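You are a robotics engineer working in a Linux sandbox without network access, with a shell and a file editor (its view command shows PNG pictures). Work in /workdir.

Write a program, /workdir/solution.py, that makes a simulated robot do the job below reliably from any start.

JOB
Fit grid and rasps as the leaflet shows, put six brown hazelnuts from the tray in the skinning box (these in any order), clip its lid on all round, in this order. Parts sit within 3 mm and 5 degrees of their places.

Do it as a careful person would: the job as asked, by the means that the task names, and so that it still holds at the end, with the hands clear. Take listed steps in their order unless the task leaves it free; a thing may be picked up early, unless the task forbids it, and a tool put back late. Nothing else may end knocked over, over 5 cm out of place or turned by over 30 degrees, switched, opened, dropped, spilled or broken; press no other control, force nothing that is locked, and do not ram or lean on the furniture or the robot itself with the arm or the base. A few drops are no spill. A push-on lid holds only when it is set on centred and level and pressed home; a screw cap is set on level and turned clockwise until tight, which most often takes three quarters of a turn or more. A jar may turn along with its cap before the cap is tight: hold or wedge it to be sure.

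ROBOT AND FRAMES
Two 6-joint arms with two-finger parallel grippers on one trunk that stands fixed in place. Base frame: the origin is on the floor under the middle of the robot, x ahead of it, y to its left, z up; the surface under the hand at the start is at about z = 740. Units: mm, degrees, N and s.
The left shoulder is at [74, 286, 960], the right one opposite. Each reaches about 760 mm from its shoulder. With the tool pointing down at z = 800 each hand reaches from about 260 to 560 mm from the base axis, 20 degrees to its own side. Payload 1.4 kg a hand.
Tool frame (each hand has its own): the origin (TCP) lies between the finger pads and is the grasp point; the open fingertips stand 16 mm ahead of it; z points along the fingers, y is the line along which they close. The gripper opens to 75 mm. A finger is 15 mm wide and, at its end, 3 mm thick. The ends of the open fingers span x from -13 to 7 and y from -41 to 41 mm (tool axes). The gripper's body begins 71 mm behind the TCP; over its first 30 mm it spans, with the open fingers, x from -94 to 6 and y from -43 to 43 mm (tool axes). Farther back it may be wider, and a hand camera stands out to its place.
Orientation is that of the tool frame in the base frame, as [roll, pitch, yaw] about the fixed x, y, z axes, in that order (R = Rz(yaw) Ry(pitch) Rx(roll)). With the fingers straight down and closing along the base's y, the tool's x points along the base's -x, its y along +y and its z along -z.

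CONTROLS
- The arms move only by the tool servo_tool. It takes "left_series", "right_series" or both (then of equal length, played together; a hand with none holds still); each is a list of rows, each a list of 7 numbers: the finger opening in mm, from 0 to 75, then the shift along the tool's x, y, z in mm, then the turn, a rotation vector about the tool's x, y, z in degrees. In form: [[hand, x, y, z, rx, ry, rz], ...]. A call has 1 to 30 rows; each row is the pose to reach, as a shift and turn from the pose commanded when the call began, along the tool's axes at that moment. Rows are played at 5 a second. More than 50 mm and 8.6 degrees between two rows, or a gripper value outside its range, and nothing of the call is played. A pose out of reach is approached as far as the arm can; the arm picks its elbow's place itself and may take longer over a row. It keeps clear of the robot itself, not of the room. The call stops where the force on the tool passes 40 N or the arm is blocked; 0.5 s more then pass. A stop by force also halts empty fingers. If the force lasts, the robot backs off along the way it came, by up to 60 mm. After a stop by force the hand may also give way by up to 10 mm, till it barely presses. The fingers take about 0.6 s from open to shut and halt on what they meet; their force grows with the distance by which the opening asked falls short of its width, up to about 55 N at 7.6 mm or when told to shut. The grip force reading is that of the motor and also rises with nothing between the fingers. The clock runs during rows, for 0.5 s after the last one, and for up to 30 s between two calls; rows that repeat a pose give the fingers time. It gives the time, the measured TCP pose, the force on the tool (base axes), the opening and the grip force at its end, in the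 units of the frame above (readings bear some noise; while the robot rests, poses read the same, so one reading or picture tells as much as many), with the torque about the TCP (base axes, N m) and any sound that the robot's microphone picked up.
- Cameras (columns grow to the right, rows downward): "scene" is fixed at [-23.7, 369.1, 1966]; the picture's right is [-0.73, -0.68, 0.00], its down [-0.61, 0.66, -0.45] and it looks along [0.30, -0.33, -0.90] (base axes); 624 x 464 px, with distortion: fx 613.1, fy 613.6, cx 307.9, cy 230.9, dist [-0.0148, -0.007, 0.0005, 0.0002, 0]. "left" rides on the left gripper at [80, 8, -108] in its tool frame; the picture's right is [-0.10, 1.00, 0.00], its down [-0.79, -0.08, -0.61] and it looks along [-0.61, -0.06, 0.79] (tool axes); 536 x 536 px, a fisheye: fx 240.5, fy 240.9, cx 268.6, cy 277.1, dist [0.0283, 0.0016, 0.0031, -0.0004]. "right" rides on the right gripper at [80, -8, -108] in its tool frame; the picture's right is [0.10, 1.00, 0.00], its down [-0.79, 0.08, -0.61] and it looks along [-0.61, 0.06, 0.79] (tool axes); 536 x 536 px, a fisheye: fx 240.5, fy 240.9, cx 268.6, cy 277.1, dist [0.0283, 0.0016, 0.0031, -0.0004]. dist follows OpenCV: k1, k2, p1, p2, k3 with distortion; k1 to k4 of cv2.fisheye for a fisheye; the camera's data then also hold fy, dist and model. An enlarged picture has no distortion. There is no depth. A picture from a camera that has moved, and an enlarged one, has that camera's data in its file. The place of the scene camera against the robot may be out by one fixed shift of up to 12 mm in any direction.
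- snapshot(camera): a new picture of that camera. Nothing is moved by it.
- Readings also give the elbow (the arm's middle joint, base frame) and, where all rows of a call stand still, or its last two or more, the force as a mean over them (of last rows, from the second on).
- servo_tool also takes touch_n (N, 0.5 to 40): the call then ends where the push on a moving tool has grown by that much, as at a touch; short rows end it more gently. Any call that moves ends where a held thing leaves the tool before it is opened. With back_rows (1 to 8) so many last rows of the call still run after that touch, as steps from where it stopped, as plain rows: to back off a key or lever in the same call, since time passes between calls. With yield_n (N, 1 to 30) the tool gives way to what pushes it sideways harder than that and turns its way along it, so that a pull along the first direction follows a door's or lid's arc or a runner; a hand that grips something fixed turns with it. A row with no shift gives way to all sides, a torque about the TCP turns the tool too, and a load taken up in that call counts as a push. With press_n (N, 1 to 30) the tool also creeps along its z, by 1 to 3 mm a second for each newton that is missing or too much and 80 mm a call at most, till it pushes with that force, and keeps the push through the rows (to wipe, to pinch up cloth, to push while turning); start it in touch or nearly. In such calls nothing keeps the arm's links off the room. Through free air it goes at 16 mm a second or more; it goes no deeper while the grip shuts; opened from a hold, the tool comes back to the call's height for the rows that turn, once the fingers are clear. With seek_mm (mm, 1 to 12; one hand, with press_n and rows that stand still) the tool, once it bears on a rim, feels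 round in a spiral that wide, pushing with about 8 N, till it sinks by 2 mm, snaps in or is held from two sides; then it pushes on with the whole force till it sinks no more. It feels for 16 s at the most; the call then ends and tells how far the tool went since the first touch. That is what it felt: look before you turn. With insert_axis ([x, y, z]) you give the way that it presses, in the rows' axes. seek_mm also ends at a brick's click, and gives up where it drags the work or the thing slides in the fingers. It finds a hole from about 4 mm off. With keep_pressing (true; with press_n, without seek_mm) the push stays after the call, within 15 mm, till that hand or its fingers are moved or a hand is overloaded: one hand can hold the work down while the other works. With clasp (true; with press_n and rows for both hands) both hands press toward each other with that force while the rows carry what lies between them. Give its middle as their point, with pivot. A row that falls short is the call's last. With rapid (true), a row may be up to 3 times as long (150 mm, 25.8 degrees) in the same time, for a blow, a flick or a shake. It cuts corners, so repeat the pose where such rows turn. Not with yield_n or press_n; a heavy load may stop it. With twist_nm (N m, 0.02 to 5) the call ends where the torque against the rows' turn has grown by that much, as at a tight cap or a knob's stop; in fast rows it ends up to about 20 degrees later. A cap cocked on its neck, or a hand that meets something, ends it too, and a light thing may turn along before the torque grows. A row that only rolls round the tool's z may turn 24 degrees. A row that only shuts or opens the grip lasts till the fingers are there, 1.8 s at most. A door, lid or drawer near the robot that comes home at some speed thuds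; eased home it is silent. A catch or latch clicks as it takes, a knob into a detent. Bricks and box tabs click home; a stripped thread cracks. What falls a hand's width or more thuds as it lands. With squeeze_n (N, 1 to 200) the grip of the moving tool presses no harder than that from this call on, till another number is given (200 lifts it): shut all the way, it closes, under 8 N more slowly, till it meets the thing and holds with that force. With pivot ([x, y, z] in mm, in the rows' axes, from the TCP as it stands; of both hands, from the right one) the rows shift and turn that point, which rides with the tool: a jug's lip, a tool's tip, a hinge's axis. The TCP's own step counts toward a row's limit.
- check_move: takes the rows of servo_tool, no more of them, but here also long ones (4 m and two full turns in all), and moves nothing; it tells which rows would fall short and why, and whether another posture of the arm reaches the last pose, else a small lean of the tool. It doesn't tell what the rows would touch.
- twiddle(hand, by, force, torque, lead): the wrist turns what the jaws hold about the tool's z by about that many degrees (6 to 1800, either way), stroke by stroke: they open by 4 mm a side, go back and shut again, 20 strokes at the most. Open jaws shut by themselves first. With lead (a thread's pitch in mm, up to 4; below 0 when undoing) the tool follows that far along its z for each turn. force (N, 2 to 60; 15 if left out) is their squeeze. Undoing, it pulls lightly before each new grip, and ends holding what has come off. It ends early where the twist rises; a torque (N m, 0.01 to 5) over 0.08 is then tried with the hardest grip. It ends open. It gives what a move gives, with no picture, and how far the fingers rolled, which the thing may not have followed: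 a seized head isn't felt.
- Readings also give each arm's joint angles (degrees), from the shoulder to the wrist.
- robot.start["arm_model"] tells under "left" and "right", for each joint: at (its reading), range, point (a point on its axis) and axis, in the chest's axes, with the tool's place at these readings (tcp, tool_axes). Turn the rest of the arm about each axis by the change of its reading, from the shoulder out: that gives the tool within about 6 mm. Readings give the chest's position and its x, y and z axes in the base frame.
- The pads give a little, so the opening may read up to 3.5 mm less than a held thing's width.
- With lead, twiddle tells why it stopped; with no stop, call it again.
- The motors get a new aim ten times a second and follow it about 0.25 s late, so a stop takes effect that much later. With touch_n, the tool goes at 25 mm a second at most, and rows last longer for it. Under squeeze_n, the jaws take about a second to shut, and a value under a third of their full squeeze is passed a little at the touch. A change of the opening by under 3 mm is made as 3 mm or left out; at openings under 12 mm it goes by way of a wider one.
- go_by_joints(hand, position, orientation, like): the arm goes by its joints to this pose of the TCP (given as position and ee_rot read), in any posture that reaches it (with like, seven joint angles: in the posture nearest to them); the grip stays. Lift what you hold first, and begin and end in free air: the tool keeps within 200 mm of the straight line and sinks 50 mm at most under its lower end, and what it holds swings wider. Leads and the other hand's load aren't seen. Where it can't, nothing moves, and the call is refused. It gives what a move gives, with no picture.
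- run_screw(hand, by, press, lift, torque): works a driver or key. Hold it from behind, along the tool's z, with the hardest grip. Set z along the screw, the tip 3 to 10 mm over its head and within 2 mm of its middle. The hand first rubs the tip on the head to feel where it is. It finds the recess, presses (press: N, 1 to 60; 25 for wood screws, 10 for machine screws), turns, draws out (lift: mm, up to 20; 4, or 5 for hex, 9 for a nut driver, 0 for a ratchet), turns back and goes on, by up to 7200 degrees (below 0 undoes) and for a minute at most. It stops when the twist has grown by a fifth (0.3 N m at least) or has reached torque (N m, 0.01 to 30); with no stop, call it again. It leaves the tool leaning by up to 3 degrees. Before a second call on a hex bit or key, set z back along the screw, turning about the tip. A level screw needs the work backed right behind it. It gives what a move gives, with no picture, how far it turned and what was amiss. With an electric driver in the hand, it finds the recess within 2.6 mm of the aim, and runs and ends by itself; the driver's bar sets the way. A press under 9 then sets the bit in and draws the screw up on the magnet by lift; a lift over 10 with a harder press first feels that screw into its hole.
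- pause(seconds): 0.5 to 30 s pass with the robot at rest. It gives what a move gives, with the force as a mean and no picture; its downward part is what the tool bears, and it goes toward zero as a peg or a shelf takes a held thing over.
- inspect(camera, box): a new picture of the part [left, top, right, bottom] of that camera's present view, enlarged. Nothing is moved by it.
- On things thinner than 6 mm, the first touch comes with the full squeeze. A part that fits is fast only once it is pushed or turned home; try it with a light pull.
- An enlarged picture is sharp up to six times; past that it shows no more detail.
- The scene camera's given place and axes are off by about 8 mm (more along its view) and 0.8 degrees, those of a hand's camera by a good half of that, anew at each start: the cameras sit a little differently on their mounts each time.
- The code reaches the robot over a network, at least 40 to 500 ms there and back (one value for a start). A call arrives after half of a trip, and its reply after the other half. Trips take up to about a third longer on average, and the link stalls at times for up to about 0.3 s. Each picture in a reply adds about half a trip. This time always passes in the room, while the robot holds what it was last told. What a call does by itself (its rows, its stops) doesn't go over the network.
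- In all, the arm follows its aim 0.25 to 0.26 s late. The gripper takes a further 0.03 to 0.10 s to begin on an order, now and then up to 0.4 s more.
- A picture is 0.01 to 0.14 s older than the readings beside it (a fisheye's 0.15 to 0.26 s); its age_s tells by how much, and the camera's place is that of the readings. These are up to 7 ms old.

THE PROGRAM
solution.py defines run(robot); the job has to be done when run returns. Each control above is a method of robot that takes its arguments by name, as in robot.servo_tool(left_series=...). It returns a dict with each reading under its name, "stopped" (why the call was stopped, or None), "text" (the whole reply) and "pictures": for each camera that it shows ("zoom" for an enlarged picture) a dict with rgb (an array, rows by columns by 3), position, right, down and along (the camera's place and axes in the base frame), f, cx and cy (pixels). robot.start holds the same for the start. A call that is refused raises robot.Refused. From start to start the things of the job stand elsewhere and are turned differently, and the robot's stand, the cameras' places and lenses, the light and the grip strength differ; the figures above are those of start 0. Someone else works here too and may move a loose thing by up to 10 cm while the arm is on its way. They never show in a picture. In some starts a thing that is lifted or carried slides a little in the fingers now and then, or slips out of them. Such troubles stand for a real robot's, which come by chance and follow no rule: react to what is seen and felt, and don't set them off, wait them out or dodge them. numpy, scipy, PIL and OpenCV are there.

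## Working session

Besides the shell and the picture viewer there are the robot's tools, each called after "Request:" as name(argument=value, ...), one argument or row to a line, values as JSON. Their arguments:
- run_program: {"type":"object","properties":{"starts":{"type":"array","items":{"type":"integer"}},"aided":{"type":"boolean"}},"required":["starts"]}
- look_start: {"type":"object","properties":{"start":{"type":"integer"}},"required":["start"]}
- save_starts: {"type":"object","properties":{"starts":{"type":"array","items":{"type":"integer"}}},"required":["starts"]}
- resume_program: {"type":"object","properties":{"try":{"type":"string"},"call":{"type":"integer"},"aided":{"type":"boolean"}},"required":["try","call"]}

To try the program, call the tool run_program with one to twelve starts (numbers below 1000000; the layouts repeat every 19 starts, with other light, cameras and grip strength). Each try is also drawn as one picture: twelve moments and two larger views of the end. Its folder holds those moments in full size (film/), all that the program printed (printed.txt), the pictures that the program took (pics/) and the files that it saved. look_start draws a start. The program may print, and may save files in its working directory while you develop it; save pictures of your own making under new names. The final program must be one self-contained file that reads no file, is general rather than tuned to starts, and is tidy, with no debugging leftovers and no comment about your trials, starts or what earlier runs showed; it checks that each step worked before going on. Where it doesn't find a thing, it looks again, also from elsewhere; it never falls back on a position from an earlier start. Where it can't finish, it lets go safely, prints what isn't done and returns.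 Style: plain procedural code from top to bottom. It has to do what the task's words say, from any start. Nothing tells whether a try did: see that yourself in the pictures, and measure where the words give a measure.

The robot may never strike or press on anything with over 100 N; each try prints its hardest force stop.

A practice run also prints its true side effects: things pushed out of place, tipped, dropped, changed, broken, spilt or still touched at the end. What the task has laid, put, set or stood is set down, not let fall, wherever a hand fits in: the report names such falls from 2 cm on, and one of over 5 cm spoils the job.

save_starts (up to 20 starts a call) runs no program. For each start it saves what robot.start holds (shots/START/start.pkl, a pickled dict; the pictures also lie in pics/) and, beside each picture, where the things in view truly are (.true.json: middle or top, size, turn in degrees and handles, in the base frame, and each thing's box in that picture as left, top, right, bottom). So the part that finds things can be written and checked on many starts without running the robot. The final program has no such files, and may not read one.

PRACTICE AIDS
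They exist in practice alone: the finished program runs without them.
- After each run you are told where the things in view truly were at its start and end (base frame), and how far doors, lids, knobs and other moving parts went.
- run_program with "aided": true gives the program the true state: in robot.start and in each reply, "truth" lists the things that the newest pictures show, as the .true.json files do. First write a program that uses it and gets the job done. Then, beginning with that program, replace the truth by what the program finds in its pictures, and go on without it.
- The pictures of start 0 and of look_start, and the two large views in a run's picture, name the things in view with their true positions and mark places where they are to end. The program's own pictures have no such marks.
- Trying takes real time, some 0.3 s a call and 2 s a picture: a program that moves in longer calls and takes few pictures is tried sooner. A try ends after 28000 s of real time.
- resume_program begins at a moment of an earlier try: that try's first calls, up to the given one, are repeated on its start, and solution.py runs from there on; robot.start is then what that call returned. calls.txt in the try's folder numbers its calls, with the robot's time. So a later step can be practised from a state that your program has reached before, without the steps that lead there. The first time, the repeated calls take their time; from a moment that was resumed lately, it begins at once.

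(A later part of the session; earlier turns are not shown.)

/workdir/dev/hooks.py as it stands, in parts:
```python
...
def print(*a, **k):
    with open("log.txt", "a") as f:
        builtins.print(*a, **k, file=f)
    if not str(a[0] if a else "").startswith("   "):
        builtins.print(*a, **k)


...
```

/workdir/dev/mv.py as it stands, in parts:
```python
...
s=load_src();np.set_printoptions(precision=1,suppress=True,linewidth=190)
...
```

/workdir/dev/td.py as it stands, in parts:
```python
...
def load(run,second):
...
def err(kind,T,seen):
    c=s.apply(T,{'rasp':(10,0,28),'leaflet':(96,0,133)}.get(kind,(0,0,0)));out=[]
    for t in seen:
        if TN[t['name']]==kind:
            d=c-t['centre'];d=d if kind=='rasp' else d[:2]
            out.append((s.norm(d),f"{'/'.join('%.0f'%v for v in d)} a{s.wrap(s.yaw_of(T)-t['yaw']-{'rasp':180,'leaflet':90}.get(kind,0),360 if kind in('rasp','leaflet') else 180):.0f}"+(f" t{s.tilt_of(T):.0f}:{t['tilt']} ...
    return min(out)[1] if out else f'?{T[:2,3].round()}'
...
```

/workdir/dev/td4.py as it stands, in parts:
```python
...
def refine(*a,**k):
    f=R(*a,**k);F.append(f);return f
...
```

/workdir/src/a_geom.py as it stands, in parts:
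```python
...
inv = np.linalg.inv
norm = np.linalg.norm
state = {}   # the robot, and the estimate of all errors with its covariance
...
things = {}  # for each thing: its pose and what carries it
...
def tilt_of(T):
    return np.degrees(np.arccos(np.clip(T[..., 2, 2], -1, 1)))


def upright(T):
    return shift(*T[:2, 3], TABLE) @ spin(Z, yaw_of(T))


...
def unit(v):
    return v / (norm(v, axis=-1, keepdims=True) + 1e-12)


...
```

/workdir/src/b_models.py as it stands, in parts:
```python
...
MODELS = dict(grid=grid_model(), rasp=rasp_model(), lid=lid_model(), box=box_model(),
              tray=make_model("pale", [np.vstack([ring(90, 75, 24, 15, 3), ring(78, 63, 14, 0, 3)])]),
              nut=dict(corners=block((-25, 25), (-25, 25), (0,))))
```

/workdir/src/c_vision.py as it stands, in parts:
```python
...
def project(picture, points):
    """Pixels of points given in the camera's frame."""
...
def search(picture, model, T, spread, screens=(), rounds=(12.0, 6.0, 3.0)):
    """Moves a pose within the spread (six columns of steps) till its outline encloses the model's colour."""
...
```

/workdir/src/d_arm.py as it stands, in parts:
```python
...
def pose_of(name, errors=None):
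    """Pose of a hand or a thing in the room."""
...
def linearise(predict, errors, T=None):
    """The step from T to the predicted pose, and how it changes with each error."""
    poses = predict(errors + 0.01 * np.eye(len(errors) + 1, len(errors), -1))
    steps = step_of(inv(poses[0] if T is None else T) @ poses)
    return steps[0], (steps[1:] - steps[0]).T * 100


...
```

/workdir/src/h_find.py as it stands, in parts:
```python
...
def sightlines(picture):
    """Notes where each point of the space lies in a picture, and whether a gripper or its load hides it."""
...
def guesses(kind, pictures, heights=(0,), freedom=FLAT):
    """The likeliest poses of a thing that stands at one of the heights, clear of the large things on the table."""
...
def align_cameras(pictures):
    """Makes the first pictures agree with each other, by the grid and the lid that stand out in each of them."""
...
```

```bash
cd /workdir && cat src/i_steps.py
```

```text
# ------------------------------------------------------------------ ways to hold the parts

EITHER_WAY = spin(Z, np.array([0, 180]))
SEATS = dict(grid=EITHER_WAY @ shift(z=4), rasp=EITHER_WAY @ shift(-70, 0, 4), lid=EITHER_WAY @ shift(z=65))
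NUDGES = ((0, 0), (0, 0), (1, 1), (-1, -1), (1, -1), (-1, 1), (2, 0), (-2, 0), (0, 2), (0, -2))
NUTS = 6


def pinch(yaw, tilt, depth):
    """Tool poses that pinch the origin from above with the fingertips that far beyond it."""
    return spin(Z, yaw) @ spin(Y, -tilt) @ DOWN @ shift(-1, 0, depth - 16)


def grips(poses, cost, width, opening, slack, sink=0):
    """A family of grips: the width held, the opening to come with, how much wider to open when letting go,
    and how far to sink so that the fingertips rest on the table."""
    return dict(poses=poses, cost=cost, width=width, opening=opening, slack=slack, sink=sink)


def post_grips():
    yaw, tilt = combinations(range(0, 360, 15), (0, 10, 20, 30, 40, 48))
    return [grips(shift(z=39) @ pinch(yaw, tilt, 10), (tilt / 40) ** 2, 13, 34, 12)]


def handle_grips():
    yaw, tilt = combinations((0, 180), range(-30, 46, 5))
    return [grips(shift(z=25) @ pinch(yaw, tilt, 8), (tilt / 30) ** 2, 14, 38, 20),
            grips(shift(z=24) @ pinch(yaw + 90, tilt, 7), 2 + (tilt / 30) ** 2, 60, 75, 14)]


def wall_grips():
    end, along, yaw, tilt = combinations((0, 180), (-33, 33), (-90, 90), range(0, 51, 10))
    return [grips(spin(Z, end) @ shift(84, along, 65) @ pinch(yaw, tilt, 5), (tilt / 40) ** 2, 2, 18, 16)]


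def rasp_grips():
    along, yaw, tilt = combinations((-25, -16, 16, 25), (-90, 90), range(-30, 46, 10))
    plate = grips(shift(0, along, 50) @ pinch(yaw, tilt, 6), (tilt / 35) ** 2 + abs(along) / 30, 4, 26, 5)
    out, yaw, tilt = combinations((0, 1), (0, 180), range(-130, 131, 5))
    fin = grips(shift(14 + 5 * out, 0, 45 + 7 * out) @ pinch(yaw, tilt, 6 + 4 * out), 0.5 + abs(tilt) / 50 + 3 * out,
                4, 26, 14)
    along, yaw, tilt = combinations((-25, 25), (-90, 90), range(-40, 41, 10))
    edges = grips(spin(Y, -71) @ shift(26.5, along, 5.5) @ pinch(yaw, tilt, 0), 6 + (tilt / 35) ** 2, 55, 67, 18, 7)
    for family in plate, fin:
        free = distance_to(apply(family["poses"], hand_points(12)), thing_blocks("rasp", np.eye(4)))
        family.update(poses=family["poses"][free > 2], cost=family["cost"][free > 2])
    return [plate, fin, edges]


def nut_grips():
    yaw, tilt = combinations(range(0, 360, 15), (0, 10, 20, 30, 40))
    return [grips(pinch(yaw, tilt, 5.5), (tilt / 40) ** 2, 16, 30, 5)]


GRIPS = dict(grid=post_grips(), lid=handle_grips(), box=wall_grips(), rasp=rasp_grips(), nut=nut_grips())


def reach_cost(hand, poses):
    """Cost of tool poses for nearness to joint limits, with the way in along the fingers and the way up."""
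    room = np.min([joint_room(joints_for(hand, T)) for T in (poses, poses @ shift(z=-50), shift(z=90) @ poses)], 0)
    return np.where(room > 1, 20 / (abs(room) + 4), np.inf)


def grip_cost(hand, family, T, blocks, cost=0.0, opening=None):
    """Cost of each grip on a thing at pose T."""
    poses = T @ family["poses"]
    return awkwardness(hand, poses, opening or family["opening"], blocks, cost + reach_cost(hand, poses) / 4)


def free_seats(name):
    rivals = [other for other in held_by("box") if other != name and kind_of(other) == kind_of(name)]
    return np.array([seat for seat in SEATS[kind_of(name)] if not any(is_seated(other, seat) for other in rivals)])


def seat_costs(hand, name, family):
    return np.array([grip_cost(hand, family, pose_of("box") @ seat, obstacles(name), 0.0, family["width"])
                     for seat in free_seats(name)])


def suits_box(name, family):
    """Cost of each grip, infinite where the hand has no room in the box while it seats the part."""
    hands = apply(pose_of("box") @ free_seats(name)[0] @ family["poses"], hand_points(family["width"]))
    free = distance_to(hands, [part for other in in_box() if other != name for part in thing_blocks(other)])
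    return np.where(free > 1.5, family["cost"] + 4 / np.maximum(free, 1.5), np.inf)


def best_grip(name, later):
    """The hand, family and grip that suit a thing best where it lies, counting the cost of what comes later."""
    choices = []
    for hand, family in itertools.product(SIDE, GRIPS[kind_of(name)]):
        cost = grip_cost(hand, family, pose_of(name), obstacles(name), family["cost"] + later(hand, family))
        choices.append((cost.min(), hand, family, family["poses"][cost.argmin()]))
    cost, *choice = min(choices, key=lambda choice: choice[0])
    return choice if np.isfinite(cost) else None


# ------------------------------------------------------------------ taking, carrying and setting down

def take(name, later):
    """Closes in on a thing, looking twice on the way, and shuts the fingers on it. Gives the hand."""
    choice = best_grip(name, later)
    require(choice, f"no hand can get at the {name}")
    hand, family, grip = choice
    park(OTHER[hand])
    arms[hand]["opening"] = family["opening"]
    travel(hand, pose_of(name) @ grip @ shift(z=-50))
    require(find_again(hand, name), f"the {name} isn't where it was")
    slide(hand, pose_of(name) @ grip @ shift(z=-24))
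    require(find_again(hand, name), f"the {name} isn't where it was")
    settle(hand, shift(z=-family["sink"]) @ pose_of(name) @ grip)
    set_fingers(hand, 0, squeeze_n=20 if name == "nut" else 200)
    arms[hand].update(width=arms[hand]["gap"], slack=family["slack"])
    require(abs(arms[hand]["gap"] + 0.7 - family["width"]) < 2.6 + family["width"] / 20, f"the {name} was missed")
    return hand


def lift(name, hand):
    things[name]["rest"] = pose_of(name)
    height = 80 if name in in_box() else 45 if name in RASPS else 20
    believe(name, pose_of(name), np.full(6, 0.3), hand)
    loosen(name, (1, 1, 1, 2, 2, 2), tool_pose(hand))
    slide(hand, shift(z=height) @ tool_pose(hand))
    watch(hand, name)


def watch(hand, name, *others):
    """Measures how a thing sits in the fingers, and other things in the same picture."""
    require(arms[hand]["gap"] > arms[hand]["width"] / 2, f"the {name} has slipped out")
    picture = picture_of(hand, name, *others)
    for spread in (0.3, 3.0, 7.0, 12.0):
        loosen(name, spread * np.array([1, 0.3, 1, 0.5, 2, 0.5]), tool_pose(hand) @ shift(z=8))
        if measure(picture, name):
            return all([track(picture, other) for other in others])
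    raise RuntimeError(f"the {name} isn't seen in the fingers")


def carrying(hand, name, T):
    """The tool pose that brings a held thing to pose T."""
    return T @ inv(pose_of(name)) @ tool_pose(hand)


def present_grip(hand, name):
    return grips(carrying(hand, name, np.eye(4))[None], 0.0, arms[hand]["gap"], arms[hand]["gap"], 0)


def let_go(hand, onto=None, way=None):
    slide(hand, tool_pose(hand))
    set_fingers(hand, min(75.0, arms[hand]["gap"] + arms[hand]["slack"]))
    for name in held_by(hand):
        believe(name, pose_of(name), np.ones(6), onto)
    slide(hand, tool_pose(hand) @ shift(z=-50) if way is None else way @ tool_pose(hand))


def on_table(points):
    return (points[..., :2] @ state["table"][:, :2].T + state["table"][:, 2]).max((-1, -2)) < 0


def free_places(name, attitude):
    """Poses on free parts of the table in which a thing rests in the given attitude."""
    x, y, yaw = combinations(range(240, 700, 30), range(-450, 451, 30), range(0, 360, 20))
    corners = np.vstack([block(*sides) for sides in BULK[kind_of(name)]])
    resting = apply(attitude, corners)
    places = shift(x, y, TABLE) @ spin(Z, yaw) @ shift(*-resting.mean(0)[:2], -resting[:, 2].min()) @ attitude
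    places = places[on_table(apply(places, 0.8 * corners))]
    return places[distance_to(apply(places, thing_points(name)[::3]), obstacles(name)[2:]) > 8]


def put_down(hand, name):
    """Sets a held part on the table, if possible so that a hand can take it from there to its seat."""
    held, blocks = present_grip(hand, name), obstacles(name)
    attitudes = [spin(Y, -1.5), things[name]["rest"]] if name in RASPS else [np.eye(4)]
    places = np.concatenate([free_places(name, attitude) for attitude in attitudes])
    places = places[np.isfinite(reach_cost(hand, places @ held["poses"]))]
    require(len(places), f"there is no place to put the {name} down")
    costs = awkwardness(hand, shift(z=10) @ places @ held["poses"], held["width"] + 12, blocks, most=2500)
    again = np.full(len(places), 50.0)
    for taker, family in itertools.product(SIDE, GRIPS[kind_of(name)]):
        later = suits_box(name, family) + np.minimum(seat_costs(taker, name, family).min(0), 10)
        poses = (places[:, None] @ family["poses"][np.isfinite(later)]).reshape(-1, 4, 4)
        if len(poses):
            cost = (costs[:, None] + later[np.isfinite(later)]).ravel() + reach_cost(taker, poses)
            cost = awkwardness(taker, poses, family["opening"], blocks, cost, 1500)
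            again = np.minimum(again, cost.reshape(len(places), -1).min(1))
    require(np.isfinite(costs).any(), f"there is no place to put the {name} down")
    place = places[np.argmin(again + costs)]
    park(OTHER[hand])
    travel(hand, carrying(hand, name, shift(z=30) @ place))
    for height in range(15, -12, -6):
        if slide(hand, carrying(hand, name, shift(z=height) @ place), 3)[2] > 3:
            break
    arms[hand]["slack"] = 20
    let_go(hand)


# ------------------------------------------------------------------ sliding the box within reach

def box_places():
    """Poses to which the box can slide in a straight move, without touching a thing or leaving the table."""
    start = pose_of("box")
    x, y, yaw = combinations(range(-200, 201, 20), range(-120, 121, 20), range(-120, 121, 15))
    foot = block_skin((-88, 88), (-58, 58), (8, 9), 20)
    places = shift(x, y) @ start @ spin(Z, yaw)
    keep = on_table(apply(places, block((-65, 65), (-35, 35), (0,)))) | ((x == 0) & (y == 0))
    blocks = obstacles(*in_box())[2:]
    least = distance_to(apply(start, foot), blocks)
    for part in np.linspace(1, 0.125, 8):
        way = shift(part * x[keep], part * y[keep]) @ start @ spin(Z, part * yaw[keep])
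        keep[keep] = distance_to(apply(way, foot), blocks) > min(14, least - 1)
    return places[keep], np.c_[x, y, yaw][keep]


def slide_box(rate):
    """Slides the box, held by its topmost part, to the place that rates best."""
    def later(hand, family):
        return grip_cost(hand, family, places[k] @ inv(pose_of("box")) @ pose_of(handle),
                         obstacles(*in_box()) + (thing_blocks("box", places[k]) if handle == "grid" else []))

    handle = next((name for name in ("lid", "grid") if is_fitted(name)), "box")
    places, moves = box_places()
    for k in np.argsort(rate(places) + norm(moves / (150, 150, 90), axis=1) + 4 * moves.any(1))[:200]:
        if not moves[k].any():
            return
        if best_grip(handle, later):
            hand = take(handle, later)
            state.setdefault("home", pose_of("box"))
            x, y, yaw = np.linspace(0, moves[k], 2 + int(norm(moves[k] / (8, 8, 4))))[1:].T
            follow(hand, shift(x, y, -1) @ carrying(hand, "box", pose_of("box") @ spin(Z, yaw)))
            believe("box", upright(places[k]), (5, 5, 0.1, 0.1, 0.1, 3))
            let_go(hand)
            require(find_again(hand, handle, "box"), "the box isn't where it was slid")
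            return


def bring_box_for(name):
    """Slides the box to where both hands reach it well, and one of them can bring a part straight to its seat."""
    def rate(places):
        best = np.full(len(places), 30.0)
        for hand, family in itertools.product(SIDE, GRIPS[kind_of(name)]):
            cost = grip_cost(hand, family, pose_of(name), obstacles(name), suits_box(name, family))
            for k, seat in itertools.product(np.flatnonzero(np.isfinite(cost)), free_seats(name)):
                if cost[k] < best.max():
                    hope = cost[k] < best
                    best[hope] = np.minimum(best[hope], cost[k] + reach_cost(hand, places[hope] @ seat @ family["poses"][k]))
        far = sum(np.maximum(norm((places - FOOT[hand])[:, :2, 3], axis=1) - 470, 0) ** 2 for hand in SIDE)
        return best + (name != "grid") * (far / 50 ** 2 + (wrap(yaw_of(places) - 90, 180) / 50) ** 2)

    slide_box(rate)


# ------------------------------------------------------------------ the grid and the rasps

def fetch(name):
    """Takes a part so that it can be seated, laying it down anew where need be. Gives the hand and the seat."""
    def later(hand, family):
        return np.minimum(seat_costs(hand, name, family).min(0), 20 + tilt_of(family["poses"] @ DOWN) / 3)

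    for _ in range(4):
        if carrier_of(name) not in SIDE:
            bring_box_for(name)
            lift(name, take(name, later))
        hand = carrier_of(name)
        costs = seat_costs(hand, name, present_grip(hand, name))
        if np.isfinite(costs).any():
            return hand, free_seats(name)[costs.argmin()]
        put_down(hand, name)
    raise RuntimeError(f"no grip brings the {name} to its seat")


def lower_into_box(hand, name, seat, heights):
    """Lowers a held part onto its seat, lining it up anew at each height; where it catches, it tries beside."""
    def goal(height):
        return carrying(hand, name, pose_of("box") @ shift(*nudges[0], height) @ seat)

    nudges = list(NUDGES)
    park(OTHER[hand])
    travel(hand, goal(heights[0]))
    k = 0
    while k + 1 < len(heights):
        require(watch(hand, name, "box") or k or name == "lid", "the box isn't where it was")
        if slide(hand, goal(heights[k + 1]), 3)[2] < 4 or k + 2 == len(heights):
            k += 1
        else:
            nudges.pop(0)
            require(nudges, f"the {name} doesn't go in")
            k = max(k - 1, 0)
            slide(hand, goal(heights[k]))


def work_down(hand, name, force):
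    """Presses a held part down lightly while rocking it, so that it can't stay wedged above its seat."""
    pivot = shift(*tool_pose(hand)[:3, 3]) @ spin(Z, yaw_of(pose_of(name)))
    leans = 2.5 * np.array([(0, 0), (1, 0), (1, 0), (-1, 0), (-1, 0), (0, 1), (0, 1), (0, -1), (0, -1), (0, 0)])
    poses = pivot @ spin(X, leans[:, 0]) @ spin(Y, leans[:, 1]) @ inv(pivot) @ tool_pose(hand)
    play(hand, joint_path([arms[hand]["aim"]] + [pushing(hand, T, -force * UP) for T in poses]))


def is_seated(name, seats=None):
    seats = SEATS[kind_of(name)] if seats is None else seats
    steps = step_of(inv(pose_of("box") @ seats @ shift(z=25)) @ pose_of(name) @ shift(z=25))
    return np.any((norm(steps[..., :3], axis=-1) < 3) & (norm(steps[..., 3:], axis=-1) < 4.5))


def is_fitted(name):
    return name in in_box() and is_seated(name)


def fit_part(name):
    hand, seat = fetch(name)
    lower_into_box(hand, name, seat, (85, 74, 63, 53, 41, 21, 0) if name == "grid" else (89, 79, 70, 60, 48, 24, 0))
    work_down(hand, name, 6)
    let_go(hand, "box")
    check_box()
    require(is_fitted(name), f"the {name} isn't seated")


# ------------------------------------------------------------------ the nuts

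def nut_spot(hand, inside):
    """The best tool pose, in the box's frame, to set a nut on the grid beside those inside, and its cost."""
    x, y, yaw, tilt = combinations(range(-40, 41, 10), range(-28, 29, 7), range(0, 360, 30), (10, 20, 30, 40))
    spots = shift(x, y, 25) @ pinch(yaw, tilt, 5.5)
    poses = pose_of("box") @ spots
    blocks = obstacles("nut") + [part for place in inside for part in thing_blocks("nut", shift(*place))]
    room = distance_to(poses[:, None, :3, 3] + 12 * UP, blocks)
    cost = awkwardness(hand, poses, 22, blocks, np.where(room > 13, 0, np.inf), 1000)
    return spots[cost.argmin()], cost.min()


def nuts_inside(*pictures):
    return find_nuts(pictures, spots_on("box", 60, 44, 22), "brown")


def take_nut(place, others):
    believe("nut", shift(*place), np.ones(6))
    state["nuts"] = others
    hand = take("nut", lambda h, family: nut_spot(h, [])[1] + 2 * (h == "left"))
    believe("nut", pose_of("nut"), np.ones(6), hand)
    slide(hand, shift(z=30) @ tool_pose(hand))
    return hand


def set_nut_in(hand):
    travel(hand, shift(z=70) @ pose_of("box") @ nut_spot(hand, [])[0])
    picture = picture_of(hand, "box")
    require(track(picture, "box") | track(picture, "grid"), "the box isn't where it was")
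    spot, cost = nut_spot(hand, nuts_inside(picture))
    require(np.isfinite(cost), "there is no room for the hand in the box")
    slide(hand, shift(z=65) @ pose_of("box") @ spot)
    require(arms[hand]["gap"] > 8, "the nut has slipped out")
    slide(hand, pose_of("box") @ spot, 8)
    state["delivered"] += 1
    del things["nut"]
    let_go(hand, way=shift(z=70))


def nuts_waiting():
    """The brown nuts in the tray, and the burnt ones."""
    picture = picture_of(view(pose_of("tray")), "tray")
    require(track(picture, "tray"), "the tray isn't where it was")
    return [find_nuts([situate(picture)], spots_on("tray", 75, 60, 9), colour) for colour in ("brown", "dark")]


def stray_nuts():
    """A brown nut that has rolled onto the table, as a list of none or one."""
    pictures = survey_pictures()
    glow = evidence(pictures, "reddish")[:, :, 2]
    glow = cv2.GaussianBlur(glow, (0, 0), 0.8) - cv2.GaussianBlur(glow, (0, 0), 4)
    places, blocks = SPACE[:, :, 2], thing_blocks("box") + thing_blocks("rack" if "rack" in things else "box")
    glow[distance_to(places[:, :, None], blocks) < 4] = 0
    for _ in range(4):
        place = places.reshape(-1, 3)[glow.argmax()]
        glow[norm(places - place, axis=2) < 25] = 0
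        if norm(place[:2] - pose_of("box")[:2, 3]) < 450:
            believe("nut", shift(*place), FREE)
            found = find_again(view(pose_of("nut")), "nut")
            place = pose_of("nut")[:3, 3]
            del things["nut"]
            if found:
                return [place]
    return []


def count_nuts():
    """The number of brown nuts seen in the box, from more sides where some seem to be missing."""
    counts = [len(nuts_inside(check_box()))]
    for roll in (-60, 0, 60):
        if max(counts) < NUTS:
            picture = picture_of(view(pose_of("box"), SIDE, roll), "box")
            counts.append(track(picture, "box") and len(nuts_inside(situate(picture))))
    return max(counts)


def fill_box():
    if carrier_of("nut"):
        set_nut_in(carrier_of("nut"))
    brown, burnt = nuts_waiting()
    if not brown or state["delivered"] >= NUTS:
        count = count_nuts()
        brown = [] if count >= NUTS else brown or stray_nuts()
        state["filled"] = not brown and max(count, state["delivered"]) >= NUTS
        require(brown or state["filled"], "a brown nut isn't found")
        state["delivered"] = min(state["delivered"], NUTS - len(brown[:1]))
    while brown and state["delivered"] < NUTS:
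        set_nut_in(take_nut(brown.pop(0), brown + burnt))


# ------------------------------------------------------------------ the lid and its clips

def look_past_lid(hand, seat):
    """Holds the lid beside the box, so that it doesn't hide it, and measures the box."""
    above = carrying(hand, "lid", pose_of("box") @ shift(z=35) @ seat)
    beside = unit(above[:2, 1]) * np.array([[-150], [-130], [130], [150]])
    poses = shift(*beside.T) @ above
    cost = awkwardness(hand, poses, arms[hand]["gap"], obstacles("lid"), poses[:, 0, 3] / 100)
    if np.isfinite(cost.min()):
        travel(hand, poses[cost.argmin()])
        require(watch(hand, "lid", "box"), "the box isn't where it was")


def press_home(hand):
    """Presses the held lid down ever harder till it snaps on. Tells whether it did."""
    T = tool_pose(hand)
    for force in (12, 18, 24, 30):
        if "snap" in state["sounds"] or not press_down(hand, T, force):
            break
    press_down(hand, T, 0)
    return "snap" in state["sounds"]


def fit_lid():
    hand, seat = fetch("lid")
    state["sounds"] = ""
    for nudge in NUDGES:
        look_past_lid(hand, seat)
        lower_into_box(hand, "lid", shift(*nudge) @ seat, (30, 20, 11, 0))
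        state["snapped"] = press_home(hand)
        if state["snapped"]:
            break
        slide(hand, shift(z=25) @ tool_pose(hand))
    require(state["snapped"], "the lid doesn't snap on")
    believe("box", upright(pose_of("lid") @ inv(seat)), FLAT)
    believe("lid", pose_of("box") @ seat, 0.3 * FREE, "box")
    things["lid"]["clips"] = [0, 0, 0, 0]
    let_go(hand)
    require(find_again(hand, "lid"), "the lid isn't seen on the box")


def folding(angle, side, tilt):
    """Tool pose on a hinge, and opening, with one fingertip on the lid and the other on the clip at that angle."""
    rest = np.array([-38.0, 0.0, 4.0])
    span = np.stack([16 * cos(angle) + 1.2 * sin(angle), 0 * angle, 1.2 * cos(angle) - 16 * sin(angle)], -1) - rest
    opening = norm(span, axis=-1)
    return (shift(*rest) @ spin(Y, -angle_of(span[..., 0], span[..., 2])) @ shift(opening / 2)
            @ pinch(90 * side, tilt, 0) @ shift(-4 * np.sign(tilt))), opening


FOLDS = combinations((1, -1), (-15, 0, 15, 30, 40))


def fold_room(hand, hinges):
    """How far from its joints' limits an arm stays in each of the ways to fold clips on these hinges."""
    return np.min([joint_room(joints_for(hand, shift(z=up) @ hinges[..., None, :, :] @ folding(angle, *FOLDS)[0]))
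                   for angle, up in ((-10, 40), (90, 40), (90, -25))], 0)


def fold_clip(k, hand, side, tilt):
    park(OTHER[hand])
    angles = np.array([-10, -10, -10, 5, 20, 35, 50, 60, 70, 80, 88, 95, 95, 95])
    forces = np.r_[4, 8, np.linspace(11, 15, len(angles) - 2)]
    poses, openings = folding(angles, side, tilt)
    arms[hand]["opening"] = openings[0]
    travel(hand, shift(z=35) @ pose_of("lid") @ HINGES[k][0] @ poses[0])
    require(find_again(hand, "lid"), "the lid isn't where it was")
    poses = pose_of("lid") @ HINGES[k][0] @ poses
    slide(hand, poses[0], 8)
    path = [pushing(hand, T, -force * UP) for T, force in zip(poses, forces)]
    play(hand, path, openings, squeeze_n=200)
    arms[hand]["opening"] += 10
    slide(hand, shift(z=40) @ poses[-1])
    set_clip(k, 90)
    picture = picture_of(view(pose_of("lid") @ HINGES[k][0], [hand]), "lid")
    track(picture, "lid")
    if sticks_out(situate(picture), k):
        set_clip(k, 0)


def set_clip(k, angle):
    things["lid"]["clips"][k] = angle
    things["lid"]["model"] = lid_model(things["lid"]["clips"])


def sticks_out(picture, k):
    """Whether a picture shows a clip standing off from the box."""
    hinge, half = HINGES[k]
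    body = faces_of(apply(inv(picture["pose"]) @ pose_of("lid"), block((-96, 96), (-66, 66), (-65, 11))))
    for angle in (0, 25, 50, 68):
        points = apply(pose_of("lid") @ hinge @ spin(Y, angle), filled((15, 23), (14 - half, half - 14), (1, 1), 4))
        pixels, shown = in_view(picture, points)
        shown &= ~blocked(np.zeros(3), apply(inv(picture["pose"]), points), [body], 9.0)
        if shown.sum() > 5 and sample(colour_map(picture, "teal"), pixels[shown]).mean() > 0.6:
            return True
    return False


def clip_lid():
    def rate(places):
        lids = places @ inv(pose_of("box")) @ pose_of("lid")
        rooms = [np.max([(fold_room(hand, lids @ HINGES[k][0]) - FOLDS[1] / 3).max(1) for hand in SIDE], 0) for k in flat]
        unmoved = norm(step_of(inv(pose_of("box")) @ places), axis=1) < 1
        return sum(np.where(room > 0, 100 / (abs(room) + 4), 40) for room in rooms) + 200 * unmoved

    for _ in range(12):
        flat = [k for k in range(4) if things["lid"]["clips"][k] < 85]
        if not flat:
            return
        choices = []
        for k, hand in itertools.product(flat, SIDE):
            hinge = pose_of("lid") @ HINGES[k][0]
            cost = np.where(fold_room(hand, hinge) > 1, (FOLDS[1] / 30) ** 2, np.inf)
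            cost = awkwardness(hand, hinge @ folding(90, *FOLDS)[0], 50, obstacles(*in_box()), cost)
            choices.append((cost.min(), k, hand, FOLDS[0][cost.argmin()], FOLDS[1][cost.argmin()]))
        if np.isfinite(min(choices)[0]):
            fold_clip(*min(choices)[1:])
        else:
            slide_box(rate)
    raise RuntimeError("a clip doesn't close")
```

```bash
cd /workdir && cat dev/hooks.py dev/u.py dev/td.py dev/td2.py dev/td4.py dev/lg.sh
```

```text
# ================================================================== development hooks
import pickle, time, builtins


def print(*a, **k):
    with open("log.txt", "a") as f:
        builtins.print(*a, **k, file=f)
    if not str(a[0] if a else "").startswith("   "):
        builtins.print(*a, **k)


np.set_printoptions(precision=1, suppress=True, linewidth=170)
DEV = dict(n=0, calls=0, truth={}, pic=None, fits=[])
TRUE_NAME = {"box": "skinning box", "grid": "grid", "lid": "skinning box lid", "rasp": "rasp plate", "rack": "plate rack", "tray": "tray", "nut": "brown hazelnut"}


class Spy:
    def __init__(self, robot):
        self.robot, self.start, self.Refused = robot, robot.start, robot.Refused
        if len(robot.start["pictures"]) < 3:
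            self.start = dict(robot.start, pictures={c: self.snapshot(camera=c)["pictures"][c] for c in ("scene", "left", "right")})
        self.note(robot.start)

    def note(self, r):
        if r.get("truth"):
            DEV["last"] = r["truth"]
            for t in r["truth"]:
                DEV["truth"][t["name"]] = t
        DEV["t"] = r.get("t", DEV.get("t"))

    def __getattr__(self, name):
        def call(**kw):
            r = getattr(self.robot, name)(**kw)
            DEV["calls"] += 1
            self.note(r)
            if name == "servo_tool":
                DEV["reply"] = r
                extra = [l for l in r["text"].splitlines() if not l.startswith(("left_", "right_", "chest", "t:", "stops so far", "stopped in", "left joints allow", "right joints allow"))]
                if r["stopped"] or extra:
                    print("   !", DEV["calls"], r["stopped"], "|".join(extra)[:300])
            return r
        return call


def flush_picture():
    p = DEV["pic"]
    if p is not None:
        im = p["rgb"].copy()
        for f in DEV["fits"]:
            if "edges" in f:
                e = f["edges"]
                for u, a, ok in zip(e["pixel"], e["along"], f["found"]):
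                    cv2.line(im, tuple(((u - .5 * a) * 16).astype(int)), tuple(((u + .5 * a) * 16).astype(int)), (0, 0, 255) if ok else (255, 0, 0), 1, cv2.LINE_AA, 4)
        cv2.imwrite(f"o{DEV['n']:03d}.jpg", im[:, :, ::-1])
    DEV.update(pic=None, fits=[])


def dump_state():
    return dict(calls=DEV["calls"], state={k: v for k, v in state.items() if k not in ("robot", "views")}, things={k: {a: b for a, b in v.items() if a != "model"} for k, v in things.items()},
                arms={h: {k: v for k, v in a.items() if k != "lens"} for h, a in arms.items()})


_take_picture, _refine, _measure, _begin = take_picture, refine, measure, begin


def begin(robot):
    _begin(Spy(robot))


def take_picture(hand, *a, **k):
    flush_picture()
    p = _take_picture(hand, *a, **k)
    DEV.update(pic=p, n=DEV["calls"])
    pickle.dump(dict(dump_state(), pic={k: v for k, v in p.items() if k not in ("float",)}, truth=DEV.get("last")), open(f"log{DEV['n']:03d}.pkl", "wb"))
    return p


def refine(*a, **k):
    f = _refine(*a, **k)
    DEV.setdefault("tries", []).append(f)
    return f


def measure(picture, name, *a, **k):
    DEV["tries"] = []
    before = inv(camera_pose(picture["hand"])) @ pose_of(name)
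    ok = _measure(picture, name, *a, **k)
    f = max(DEV["tries"], key=lambda f: (("surprise" in f), f["share"]))
    DEV["fits"].append(f)
    d = step_of(inv(before) @ inv(camera_pose(picture["hand"])) @ pose_of(name))
    print(f"   {DEV['n']} {picture['hand'][0]} {name}: {'ok' if ok else 'NO'} {f['share']:.2f}/{f['count']} s{f.get('surprise', -1):.0f}", *d.round(1))
    return ok


def scene_picture(tag, around=None, radius=170):
    p = state["robot"].start["pictures"]["scene"]
    c = apply(inv(picture_pose(p)), pose_of("box")[:3, 3] + 50 * UP if around is None else around)
    u, w = project(p, c), p["f"] * radius / c[2]
    u = np.clip(u, w, np.array(p["rgb"].shape[1::-1]) - w)
    r = state["robot"].inspect(camera="scene", box=[int(v) for v in (*(u - w), *(u + w))])
    cv2.imwrite(f"s{DEV['calls']:03d}_{tag}.jpg", r["pictures"]["zoom"]["rgb"][:, :, ::-1])
    return r


def tell(*names):
    for t in DEV.get("last") or []:
        if any(n in t["name"] for n in names) and "inside" not in t["name"]:
            print("   truth", t["name"], *[t[k] for k in ("centre", "yaw", "tilt", "now") if k in t])


def checkpoint(tag):
    print("==", tag, DEV["calls"])
    pickle.dump(dump_state(), open(f"ck_{DEV['calls']:03d}.pkl", "wb"))


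def restore(robot, data):
    DEV["calls"] = data.get("calls", 88)
    begin(robot)
    state.update(data["state"])
    things.update(data["things"])
    for h in SIDE:
        arms[h].update(data["arms"][h])


_play = play
MOVES = []


def play(h, path, *a, **k):
    before = (arms[h]["aim"].copy(), arms[h]["q"].copy())
    r = _play(h, path, *a, **k)
    MOVES.append(dict(h=h, call=DEV["calls"], before=before, path=np.array(path), q=arms[h]["q"], F=arms[h]["force"], M=DEV["reply"][h + "_wrist_torque"], ok=r, gap=arms[h]["gap"]))
    pickle.dump(MOVES, open("moves.pkl", "wb"))
    return r


def brief(*names):
    print("   T", *[f'{t["name"].replace("skinning ", "").replace("box ", "")} {[int(c) for c in t["centre"]] if "now" not in t else ""} {t.get("yaw", "")} {t.get("now", t.get("tilt"))};' for t in DEV.get("last") or [] if any(n in t["name"] for n in names) and "inside" not in t["name"]])


_follow = follow


def follow(h, poses):
    m = _follow(h, poses)
    print("   >", DEV["calls"], h[0], "miss", *m.round(1), "gap", arms[h]["gap"], *[step_of(inv(pose_of("box")) @ pose_of(n))[:3] for n in held_by(h)])
    return m


def _wrap(name):
    f = globals()[name]

    def g(*a, **k):
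        import traceback
        print("   >>", DEV["calls"], name, *[x for x in a if isinstance(x, str)])
        try:
            return f(*a, **k)
        except Exception as e:
            print("   !!", DEV["calls"], repr(e), [x.name for x in traceback.extract_tb(e.__traceback__) if x.name != "g"])
            raise
        finally:
            if name == "survey":
                print("   found", *[f"{n} {step_of(pose_of(n)).round()};" for n in things], step_of(state.get("leaflet", np.eye(4))).round())
            if name not in ("slide_box", "put_down", "stray_nuts"):
                pickle.dump(dump_state(), open(f"ck_{DEV['calls']:03d}.pkl", "wb"))
    globals()[name] = g


for _n in "survey calibrate fit_part fill_box fit_lid clip_lid put_box_back slide_box put_down stray_nuts".split():
    _wrap(_n)
_run, _begin2, _find_camera = run, begin, find_camera


def run(robot):
    import traceback
    global begin, find_camera
    if "CK" in globals():
        restore(robot, CK)
        if "lid" in things and "clips" in things["lid"]:
            things["lid"]["model"] = lid_model(things["lid"]["clips"])
        begin = lambda robot: None
        find_camera = lambda h: True
    try:
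        _run(robot)
    except Exception:
        print(traceback.format_exc()[-700:])
    if "box" in things:
        scene_picture("end")
    flush_picture()
from mv import *
import time
TN={"skinning box":"box","grid":"grid","skinning box lid":"lid","rasp plate":"rasp","plate rack":"rack","tray":"tray","leaflet":"leaflet"}
def load(run,second):
    L=[pickle.load(open(f,'rb')) for f in sorted(glob.glob(f'../runs/{run}/log0[0-4]*.pkl'))]
    seen=[]
    for l in L:
        for t in l['truth'] or []:
            if t['name'] in TN and not any(t['name']==o['name'] and s.norm(np.subtract(t['centre'],o['centre']))<4 for o in seen): seen.append(t)
    L=[l for l in L if l['pic'].get('model')=='fisheye' and l['arms'][l['pic']['hand']]['gap']>70 and l['calls']>2]
    L=L[6:12] if second else L[:6]
    use(L[-1])
    return [dict(l['pic'],q=l['arms'][l['pic']['hand']]['q'],float=l['pic']['rgb'].astype(np.float32)) for l in L],seen
def err(kind,T,seen):
    c=s.apply(T,{'rasp':(10,0,28),'leaflet':(96,0,133)}.get(kind,(0,0,0)));out=[]
    for t in seen:
        if TN[t['name']]==kind:
            d=c-t['centre'];d=d if kind=='rasp' else d[:2]
            out.append((s.norm(d),f"{'/'.join('%.0f'%v for v in d)} a{s.wrap(s.yaw_of(T)-t['yaw']-{'rasp':180,'leaflet':90}.get(kind,0),360 if kind in('rasp','leaflet') else 180):.0f}"+(f" t{s.tilt_of(T):.0f}:{t['tilt']}" if kind=='rasp' else '')))
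    return min(out)[1] if out else f'?{T[:2,3].round()}'
if __name__=='__main__':
  for run in sys.argv[1:]:
    P,seen=load(run,1);t0=time.time()
    for p in P:p['sight']=s.sightlines(p,s.SPACE)
    print(run,'%.1f'%(time.time()-t0))
    for kind in s.PROBES:
        t0=time.time();V=s.evidence(P,s.PROBES[kind]['colour'])
        att=np.eye(4)[None]
        if kind=='rasp':att=np.concatenate([s.spin(1,np.repeat([0,-90,56],100)),s.step_pose(np.c_[np.zeros((300,3)),s.Rotation.random(300,0).as_rotvec(degrees=True)])])
        G=s.guesses(kind,V,att,kind=='rasp')
        print('  ',kind,'%.1fs'%(time.time()-t0),' | '.join('%.2f %s'%(g,err(kind,T,seen)) for g,T in G[:4 if kind=='rasp' else 2]))
from td import *
for run in sys.argv[1:]:
    P,seen=load(run,0);s.things.clear();t0=time.time()
    s.state.update(calibrated=False);s.state.pop('table',0);s.state.pop('leaflet',0)
    s.survey_pictures=lambda:[s.sightlines(p) for p in P]
    try:s.survey()
    except RuntimeError as e:print(e)
    print(run,'%.0f'%(time.time()-t0),' | '.join(n[:4]+' '+err(s.kind_of(n),s.pose_of(n),seen) for n in s.things),'| leaf',err('leaflet',s.state['leaflet'],seen),flush=True)
from td import *
R=s.refine;F=[];M=s.measure;ims=[]
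def refine(*a,**k):
    f=R(*a,**k);F.append(f);return f
def measure(p,n,*a):
    F.clear();c=M(p,n,*a);f=max(F,key=lambda f:f['share']);i=[k for k in range(6) if P[k] is p][0]
    print(f"{n[0]}{i}:{f['share']:.2f}/{f['count']}"+(f"s{f['surprise']:.0f}" if 'surprise' in f else ''),end=' ');p.setdefault('fits',[]).append(f);return c
s.refine=refine;s.measure=measure
for run in sys.argv[1:]:
    P,seen=load(run,0);s.things.clear();print(run,end=' ')
    s.align_cameras([s.sightlines(p) for p in P]);print('=>',*[err(n,s.pose_of(n),seen) for n in s.things],flush=True)
    ims+=[draw_fit(s,p,p.get('fits',[]),1) for p in P]
mont(ims[:6],'../v/a.png',3,536)
#!/bin/bash
# lg.sh run from to
awk -v a=$2 -v b=$3 '{n=($1==">"||$1=="!")?$2:$1; if(n+0>0) c=n+0; if(c>=a&&c<=b) print}' /workdir/runs/$1/log.txt | grep -v '^  File\|^    ' | cut -c1-170
```

```bash
cd /workdir/dev && cat mv.py && cat > td5.py <<'E'
from td import *
A=s.absorb
def absorb(predict,fit,limit=40.):
    noise = 2 * fit["cover"] + np.diag([0.2, 0.2, 0.35, 0.15, 0.15, 0.08]) ** 2
    miss,H=s.linearise(predict,s.state['errors'],fit['T']);S=H@s.state['cover']@H.T
    ok=A(predict,fit,limit)
    R=fit['T'][:3,:3];ray=s.unit(R.T@fit['T'][:3,3]);n=fit['bias']-miss
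    print('  d%.0f sh%.2f s%.0f'%(s.norm(fit['T'][:3,3]),fit['share'],fit['surprise']),'news',n.round(1),'along %.1f'%(n[:3]@ray),'sd fit',np.sqrt(np.diag(noise)).round(1),'sd pred',np.sqrt(np.diag(S)).round(1))
    return ok
s.absorb=absorb
for run in sys.argv[1:]:
    P,seen=load(run,0);s.things.clear();print(run)
    s.align_cameras([s.sightlines(p) for p in P]);print('=>',*[err(n,s.pose_of(n),seen) for n in s.things],flush=True)
E
python3 td5.py 016_start18 014_start16
```

```text
from util import *
import os
s=load_src();np.set_printoptions(precision=1,suppress=True,linewidth=190)
def use(l):
    s.state.update(l['state']);s.things.clear();s.things.update(l['things']);s.arms.update(l['arms'])
if __name__=='__main__':
  run,a,b,name=sys.argv[1],int(sys.argv[2]),int(sys.argv[3]),sys.argv[4]
  M=pickle.load(open(f'../runs/{run}/moves.pkl','rb'))
  idx=sorted(int(os.path.basename(f)[3:-4]) for f in glob.glob(f'../runs/{run}/log*.pkl'))
  for m in M:
    if a<=m['call']<=b:
        i=min([i for i in idx if i>m['call']] or idx[-1:])
        l=pickle.load(open(f'../runs/{run}/log{i:03d}.pkl','rb'))
        if l['things'][name]['carrier'] not in s.SIDE: l=pickle.load(open(f'../runs/{run}/log{max(j for j in idx if j<m["call"]):03d}.pkl','rb'))
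        use(l);h=m['h'];s.arms[h]['q']=m['q']
        R=s.inv(s.pose_of('box'))@s.pose_of(name)
        if R[0,0]<0:R=s.spin(2,180)@R
        tr=[t['centre'] for t in l['truth'] if t['name'] in('skinning box',name)] if i==m['call']+1 else ''
        print(m['call'],len(m['path']),s.step_of(R),'lag',(s.tool_pose(h)-s.tool_pose(h,m['path'][-1]))[:3,3],'dq',m['q']-m['path'][-1],tr)
016_start18
  d475 sh0.95 s14 news [  9.5  21.2 -27.6  -9.1  -0.5  -5.9] along 36.0 sd fit [1.2 2.3 2.8 0.7 0.7 0.6] sd pred [39.2 42.2 22.5  3.8  3.1  6.8]
  d363 sh0.92 s17 news [15.  -1.9 18.2  0.9 -0.5  1.7] along -13.3 sd fit [0.5 0.9 1.4 0.6 0.6 0.3] sd pred [10.8  4.5  5.   0.8  1.1  0.8]
  d514 sh0.96 s49 news [-22.9 -12.1 -24.4   0.7   2.4  -1. ] along -3.0 sd fit [3.3 2.8 3.8 0.9 0.7 0.5] sd pred [4.1 4.5 4.1 0.5 0.6 0.4]
  d435 sh0.94 s8 news [-24.5 -59.9  -4.7  -4.3   4.1   4.7] along 1.5 sd fit [1.3 0.7 1.8 0.8 0.7 0.3] sd pred [30.1 31.4 20.3  3.5  3.4  3.5]
  d325 sh0.95 s69 news [ -8.1 -15.8  15.    2.3   1.4  -2.1] along -14.5 sd fit [0.4 0.3 1.  0.7 0.6 0.2] sd pred [4.8 4.9 3.4 0.7 0.8 0.5]
  d460 sh0.99 s5 news [-0.9 -0.4 -0.6  0.8 -1.  -1.1] along 1.1 sd fit [2.2 0.4 2.2 1.1 0.8 0.3] sd pred [6.8 4.2 4.8 0.9 0.7 0.5]
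  d423 sh1.00 s82 news [-7.2  4.8 12.3 -3.2 -4.8 -0.1] along -15.0 sd fit [0.9 0.7 1.7 0.7 0.6 0.4] sd pred [30.7 31.2  3.4  0.6  0.5  6.1]
  d364 sh1.00 s67 news [-5.6  0.4  6.2 -3.9 -4.1 -2.7] along -8.2 sd fit [0.6 0.3 1.1 0.6 0.6 0.3] sd pred [30.8 31.2  3.4  0.5  0.5  6.1]
  d400 sh1.00 s56 news [-1.  -4.4 -3.8 -0.5 -6.4  3.5] along 5.3 sd fit [0.4 0.8 1.3 0.6 0.7 0.4] sd pred [30.8 31.1  4.   0.6  0.6  6.1]
  d562 sh0.98 s32 news [11.5  7.5 12.7  1.7  3.  -2.3] along -18.6 sd fit [2.5 2.  2.6 0.6 0.6 0.6] sd pred [30.9 31.3  3.3  0.5  0.6  6.1]
  d423 sh1.00 s108 news [ -0.3 -10.8  11.9   3.    4.9   1.7] along -13.0 sd fit [1.  0.7 1.7 0.7 0.6 0.4] sd pred [4.2 3.9 2.4 0.5 0.5 0.7]
  d364 sh1.00 s80 news [-1.  -7.1  6.5  3.3  4.2  2.2] along -5.2 sd fit [0.6 0.3 1.1 0.6 0.6 0.3] sd pred [4.1 4.  2.5 0.5 0.5 0.8]
  d435 sh1.00 s25 news [ -0.4 -14.2  13.8  -0.4   1.9  -0.6] along -3.4 sd fit [1.6 1.2 2.  0.6 0.5 0.4] sd pred [4.3 4.7 3.5 0.5 0.5 0.7]
  d620 sh0.95 s6 news [-7.4  6.1  3.4  1.   0.8 -0.6] along -2.5 sd fit [ 9.  10.3  9.2  1.8  1.5  1.1] sd pred [4.  3.3 2.9 0.4 0.4 0.5]
=> 39/-20 a-3 48/-24 a-4
014_start16
  d396 sh0.95 s9 news [ 1.6  0.2 -1.4 -5.5 -6.2 -2.5] along 1.7 sd fit [0.6 0.9 1.8 0.8 0.9 0.4] sd pred [38.8 43.3 15.5  3.8  3.1  6.8]
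  d310 sh1.00 s30 news [5.  2.5 9.7 7.3 1.5 2.2] along -8.9 sd fit [0.4 1.2 4.5 4.1 3.5 0.9] sd pred [10.2  4.1  3.4  0.9  1.2  0.7]
  d468 sh0.96 s18 news [-10.2 -59.1 -11.2   1.5   0.2   5.4] along 23.8 sd fit [1.4 0.5 1.7 0.8 0.6 0.2] sd pred [28.5 33.4 20.3  3.5  3.4  3.6]
  d430 sh1.00 s93 news [ 1.  11.  17.5 -4.3  6.6 -5.5] along -20.6 sd fit [0.4 1.  1.5 0.7 0.7 0.5] sd pred [31.8 30.9  5.   0.7  0.8  6.1]
  d413 sh1.00 s59 news [ 4.4 -6.5  8.6  3.6 -6.  -4. ] along -11.5 sd fit [0.5 1.6 1.9 0.6 0.7 0.5] sd pred [31.7 31.1  4.9  0.7  0.8  6.1]
  d354 sh1.00 s65 news [ 3.3  4.4 14.5 -6.9  3.   0.1] along -15.5 sd fit [0.4 0.4 1.  0.7 0.7 0.3] sd pred [31.3 31.2  4.5  0.8  0.8  6.1]
  d690 sh0.90 s3 news [-4.8  8.9  7.9 -0.3  0.9 -0.5] along -12.7 sd fit [3.3 4.7 3.5 0.6 0.7 1. ] sd pred [31.9 31.3  4.4  0.7  0.7  6.1]
  d430 sh1.00 s95 news [-0.6  5.2 16.4 -4.7  6.3  0.4] along -16.6 sd fit [0.4 1.  1.5 0.7 0.8 0.5] sd pred [5.1 5.  3.5 0.7 0.7 1.1]
  d413 sh1.00 s64 news [-1.6  4.4  8.4 -3.9  6.   0.5] along -9.4 sd fit [0.5 1.6 1.9 0.6 0.7 0.5] sd pred [5.1 5.  4.1 0.7 0.7 1.1]
  d354 sh1.00 s99 news [ 36.  -15.   13.5  -6.8   3.2   0.5] along -15.8 sd fit [0.4 0.4 1.  0.7 0.7 0.3] sd pred [6.9 5.8 2.9 0.8 0.7 1.1]
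  d564 sh1.00 s4 news [ 3.7  5.8 17.2  0.7 -0.8 -0.3] along -11.6 sd fit [5.  8.5 7.6 1.8 1.7 1.2] sd pred [6.8 5.3 6.  0.6 0.6 1. ]
=> 30/-7 a-4 48/-11 a-4
```

```bash
cd /workdir/dev && cat > td6.py <<'E'
from td import *
for run in sys.argv[1:]:
    P,seen=load(run,0);s.things.clear();print(run,[(t['name'],t['centre'],t['tilt']) for t in seen if t['name'] in('grid','skinning box lid')])
    for p in P:
        s.sightlines(p);out=[]
        for n in('grid','lid'):
            G=s.guesses(n,[p])
            if not G: continue
            T=s.inv(p['pose'])@s.upright(G[0]);C=np.diag([20,20,20,5,5,5.])**2
            T=s.search(p,s.MODELS[n],T,np.linalg.cholesky(C),p['grippers'])[0]
            f=s.refine(p,s.MODELS[n],T,C*9,p['grippers'])
            f=s.refine(p,s.MODELS[n],f['T'],C*9,p['grippers'])
            W=p['pose']@f['T']
            print('  ',p['hand'][0],n,'sh%.2f/%d'%(f['share'],f['count']),'pos',W[:3,3].round(),'normal deg',np.degrees(W[:2,2]).round(1),'guess tilt %.1f'%s.tilt_of(G[0]),'px',s.project(p,f['T'][:3,3]).round())
E
python3 td6.py 016_start18 014_start16
```

```text
016_start18 [('grid', [407.0, -19.0, 764.0], 0), ('skinning box lid', [466.0, 176.0, 757.0], 0)]
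   l grid sh0.97/203 pos [412.  -7. 710.] normal deg [12.1 -2.9] guess tilt 0.2 px [163. 230.]
   l lid sh1.00/98 pos [459. 197. 730.] normal deg [ 2.1 -2.5] guess tilt 0.7 px [274. 244.]
   l grid sh0.97/232 pos [412. -10. 729.] normal deg [ 1.8 -1.6] guess tilt 0.6 px [183. 109.]
   l lid sh1.00/98 pos [460. 188. 734.] normal deg [ 1.5 -1.6] guess tilt 0.5 px [333. 125.]
   l grid sh0.99/153 pos [421. -55. 691.] normal deg [5.5 0.2] guess tilt 0.2 px [ 60. 156.]
   l lid sh1.00/98 pos [463. 180. 728.] normal deg [ 2.4 -0.6] guess tilt 0.4 px [164. 149.]
   r grid sh0.96/216 pos [423.  18. 723.] normal deg [  2.5 -12.1] guess tilt 0.2 px [379. 236.]
   r lid sh0.98/96 pos [472. 196. 765.] normal deg [-1.  -3.6] guess tilt 0.5 px [448. 278.]
   r grid sh0.95/230 pos [401.  -2. 746.] normal deg [ 0.9 -2.8] guess tilt 0.5 px [346.  99.]
   r lid sh1.00/84 pos [460. 195. 756.] normal deg [ 0.1 -3.6] guess tilt 0.5 px [450. 174.]
   r grid sh0.99/146 pos [420.  27. 723.] normal deg [-2.1 -7.6] guess tilt 0.3 px [476. 155.]
   r lid sh0.37/28 pos [416. -43. 723.] normal deg [ 7.8 -1.1] guess tilt 0.2 px [450. 141.]
014_start16 [('grid', [290.0, 73.0, 764.0], 0), ('skinning box lid', [437.0, 334.0, 757.0], 0)]
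   l grid sh0.95/230 pos [290.  51. 739.] normal deg [9.  3.8] guess tilt 0.4 px [168. 165.]
   l lid sh1.00/92 pos [445. 311. 736.] normal deg [-1.4  3.4] guess tilt 0.7 px [337. 236.]
   l grid sh0.14/29 pos [511. 371. 684.] normal deg [10.7  8.7] guess tilt 0.7 px [420. 151.]
   l lid sh1.00/81 pos [448. 315. 732.] normal deg [-0.8  2.8] guess tilt 0.7 px [415. 129.]
   l grid sh0.20/40 pos [622. 400. 778.] normal deg [13.3  0.8] guess tilt 0.4 px [314. 235.]
   l lid sh1.00/98 pos [449. 330. 742.] normal deg [-2.3  2. ] guess tilt 0.1 px [262. 130.]
   r grid sh0.99/211 pos [287. 102. 705.] normal deg [-2.8 -3.6] guess tilt 0.4 px [441. 173.]
   r lid sh0.92/79 pos [428. 346. 738.] normal deg [-1.4  0.2] guess tilt 0.5 px [495. 261.]
   r grid sh0.24/44 pos [742. 256. 682.] normal deg [8.5 8.9] guess tilt 0.7 px [398. 247.]
   r lid sh0.70/30 pos [417. 272. 770.] normal deg [5.8 1.9] guess tilt 0.5 px [504. 173.]
   r lid sh0.11/10 pos [644. 205. 742.] normal deg [4.5 2.8] guess tilt 0.5 px [482. 258.]
```

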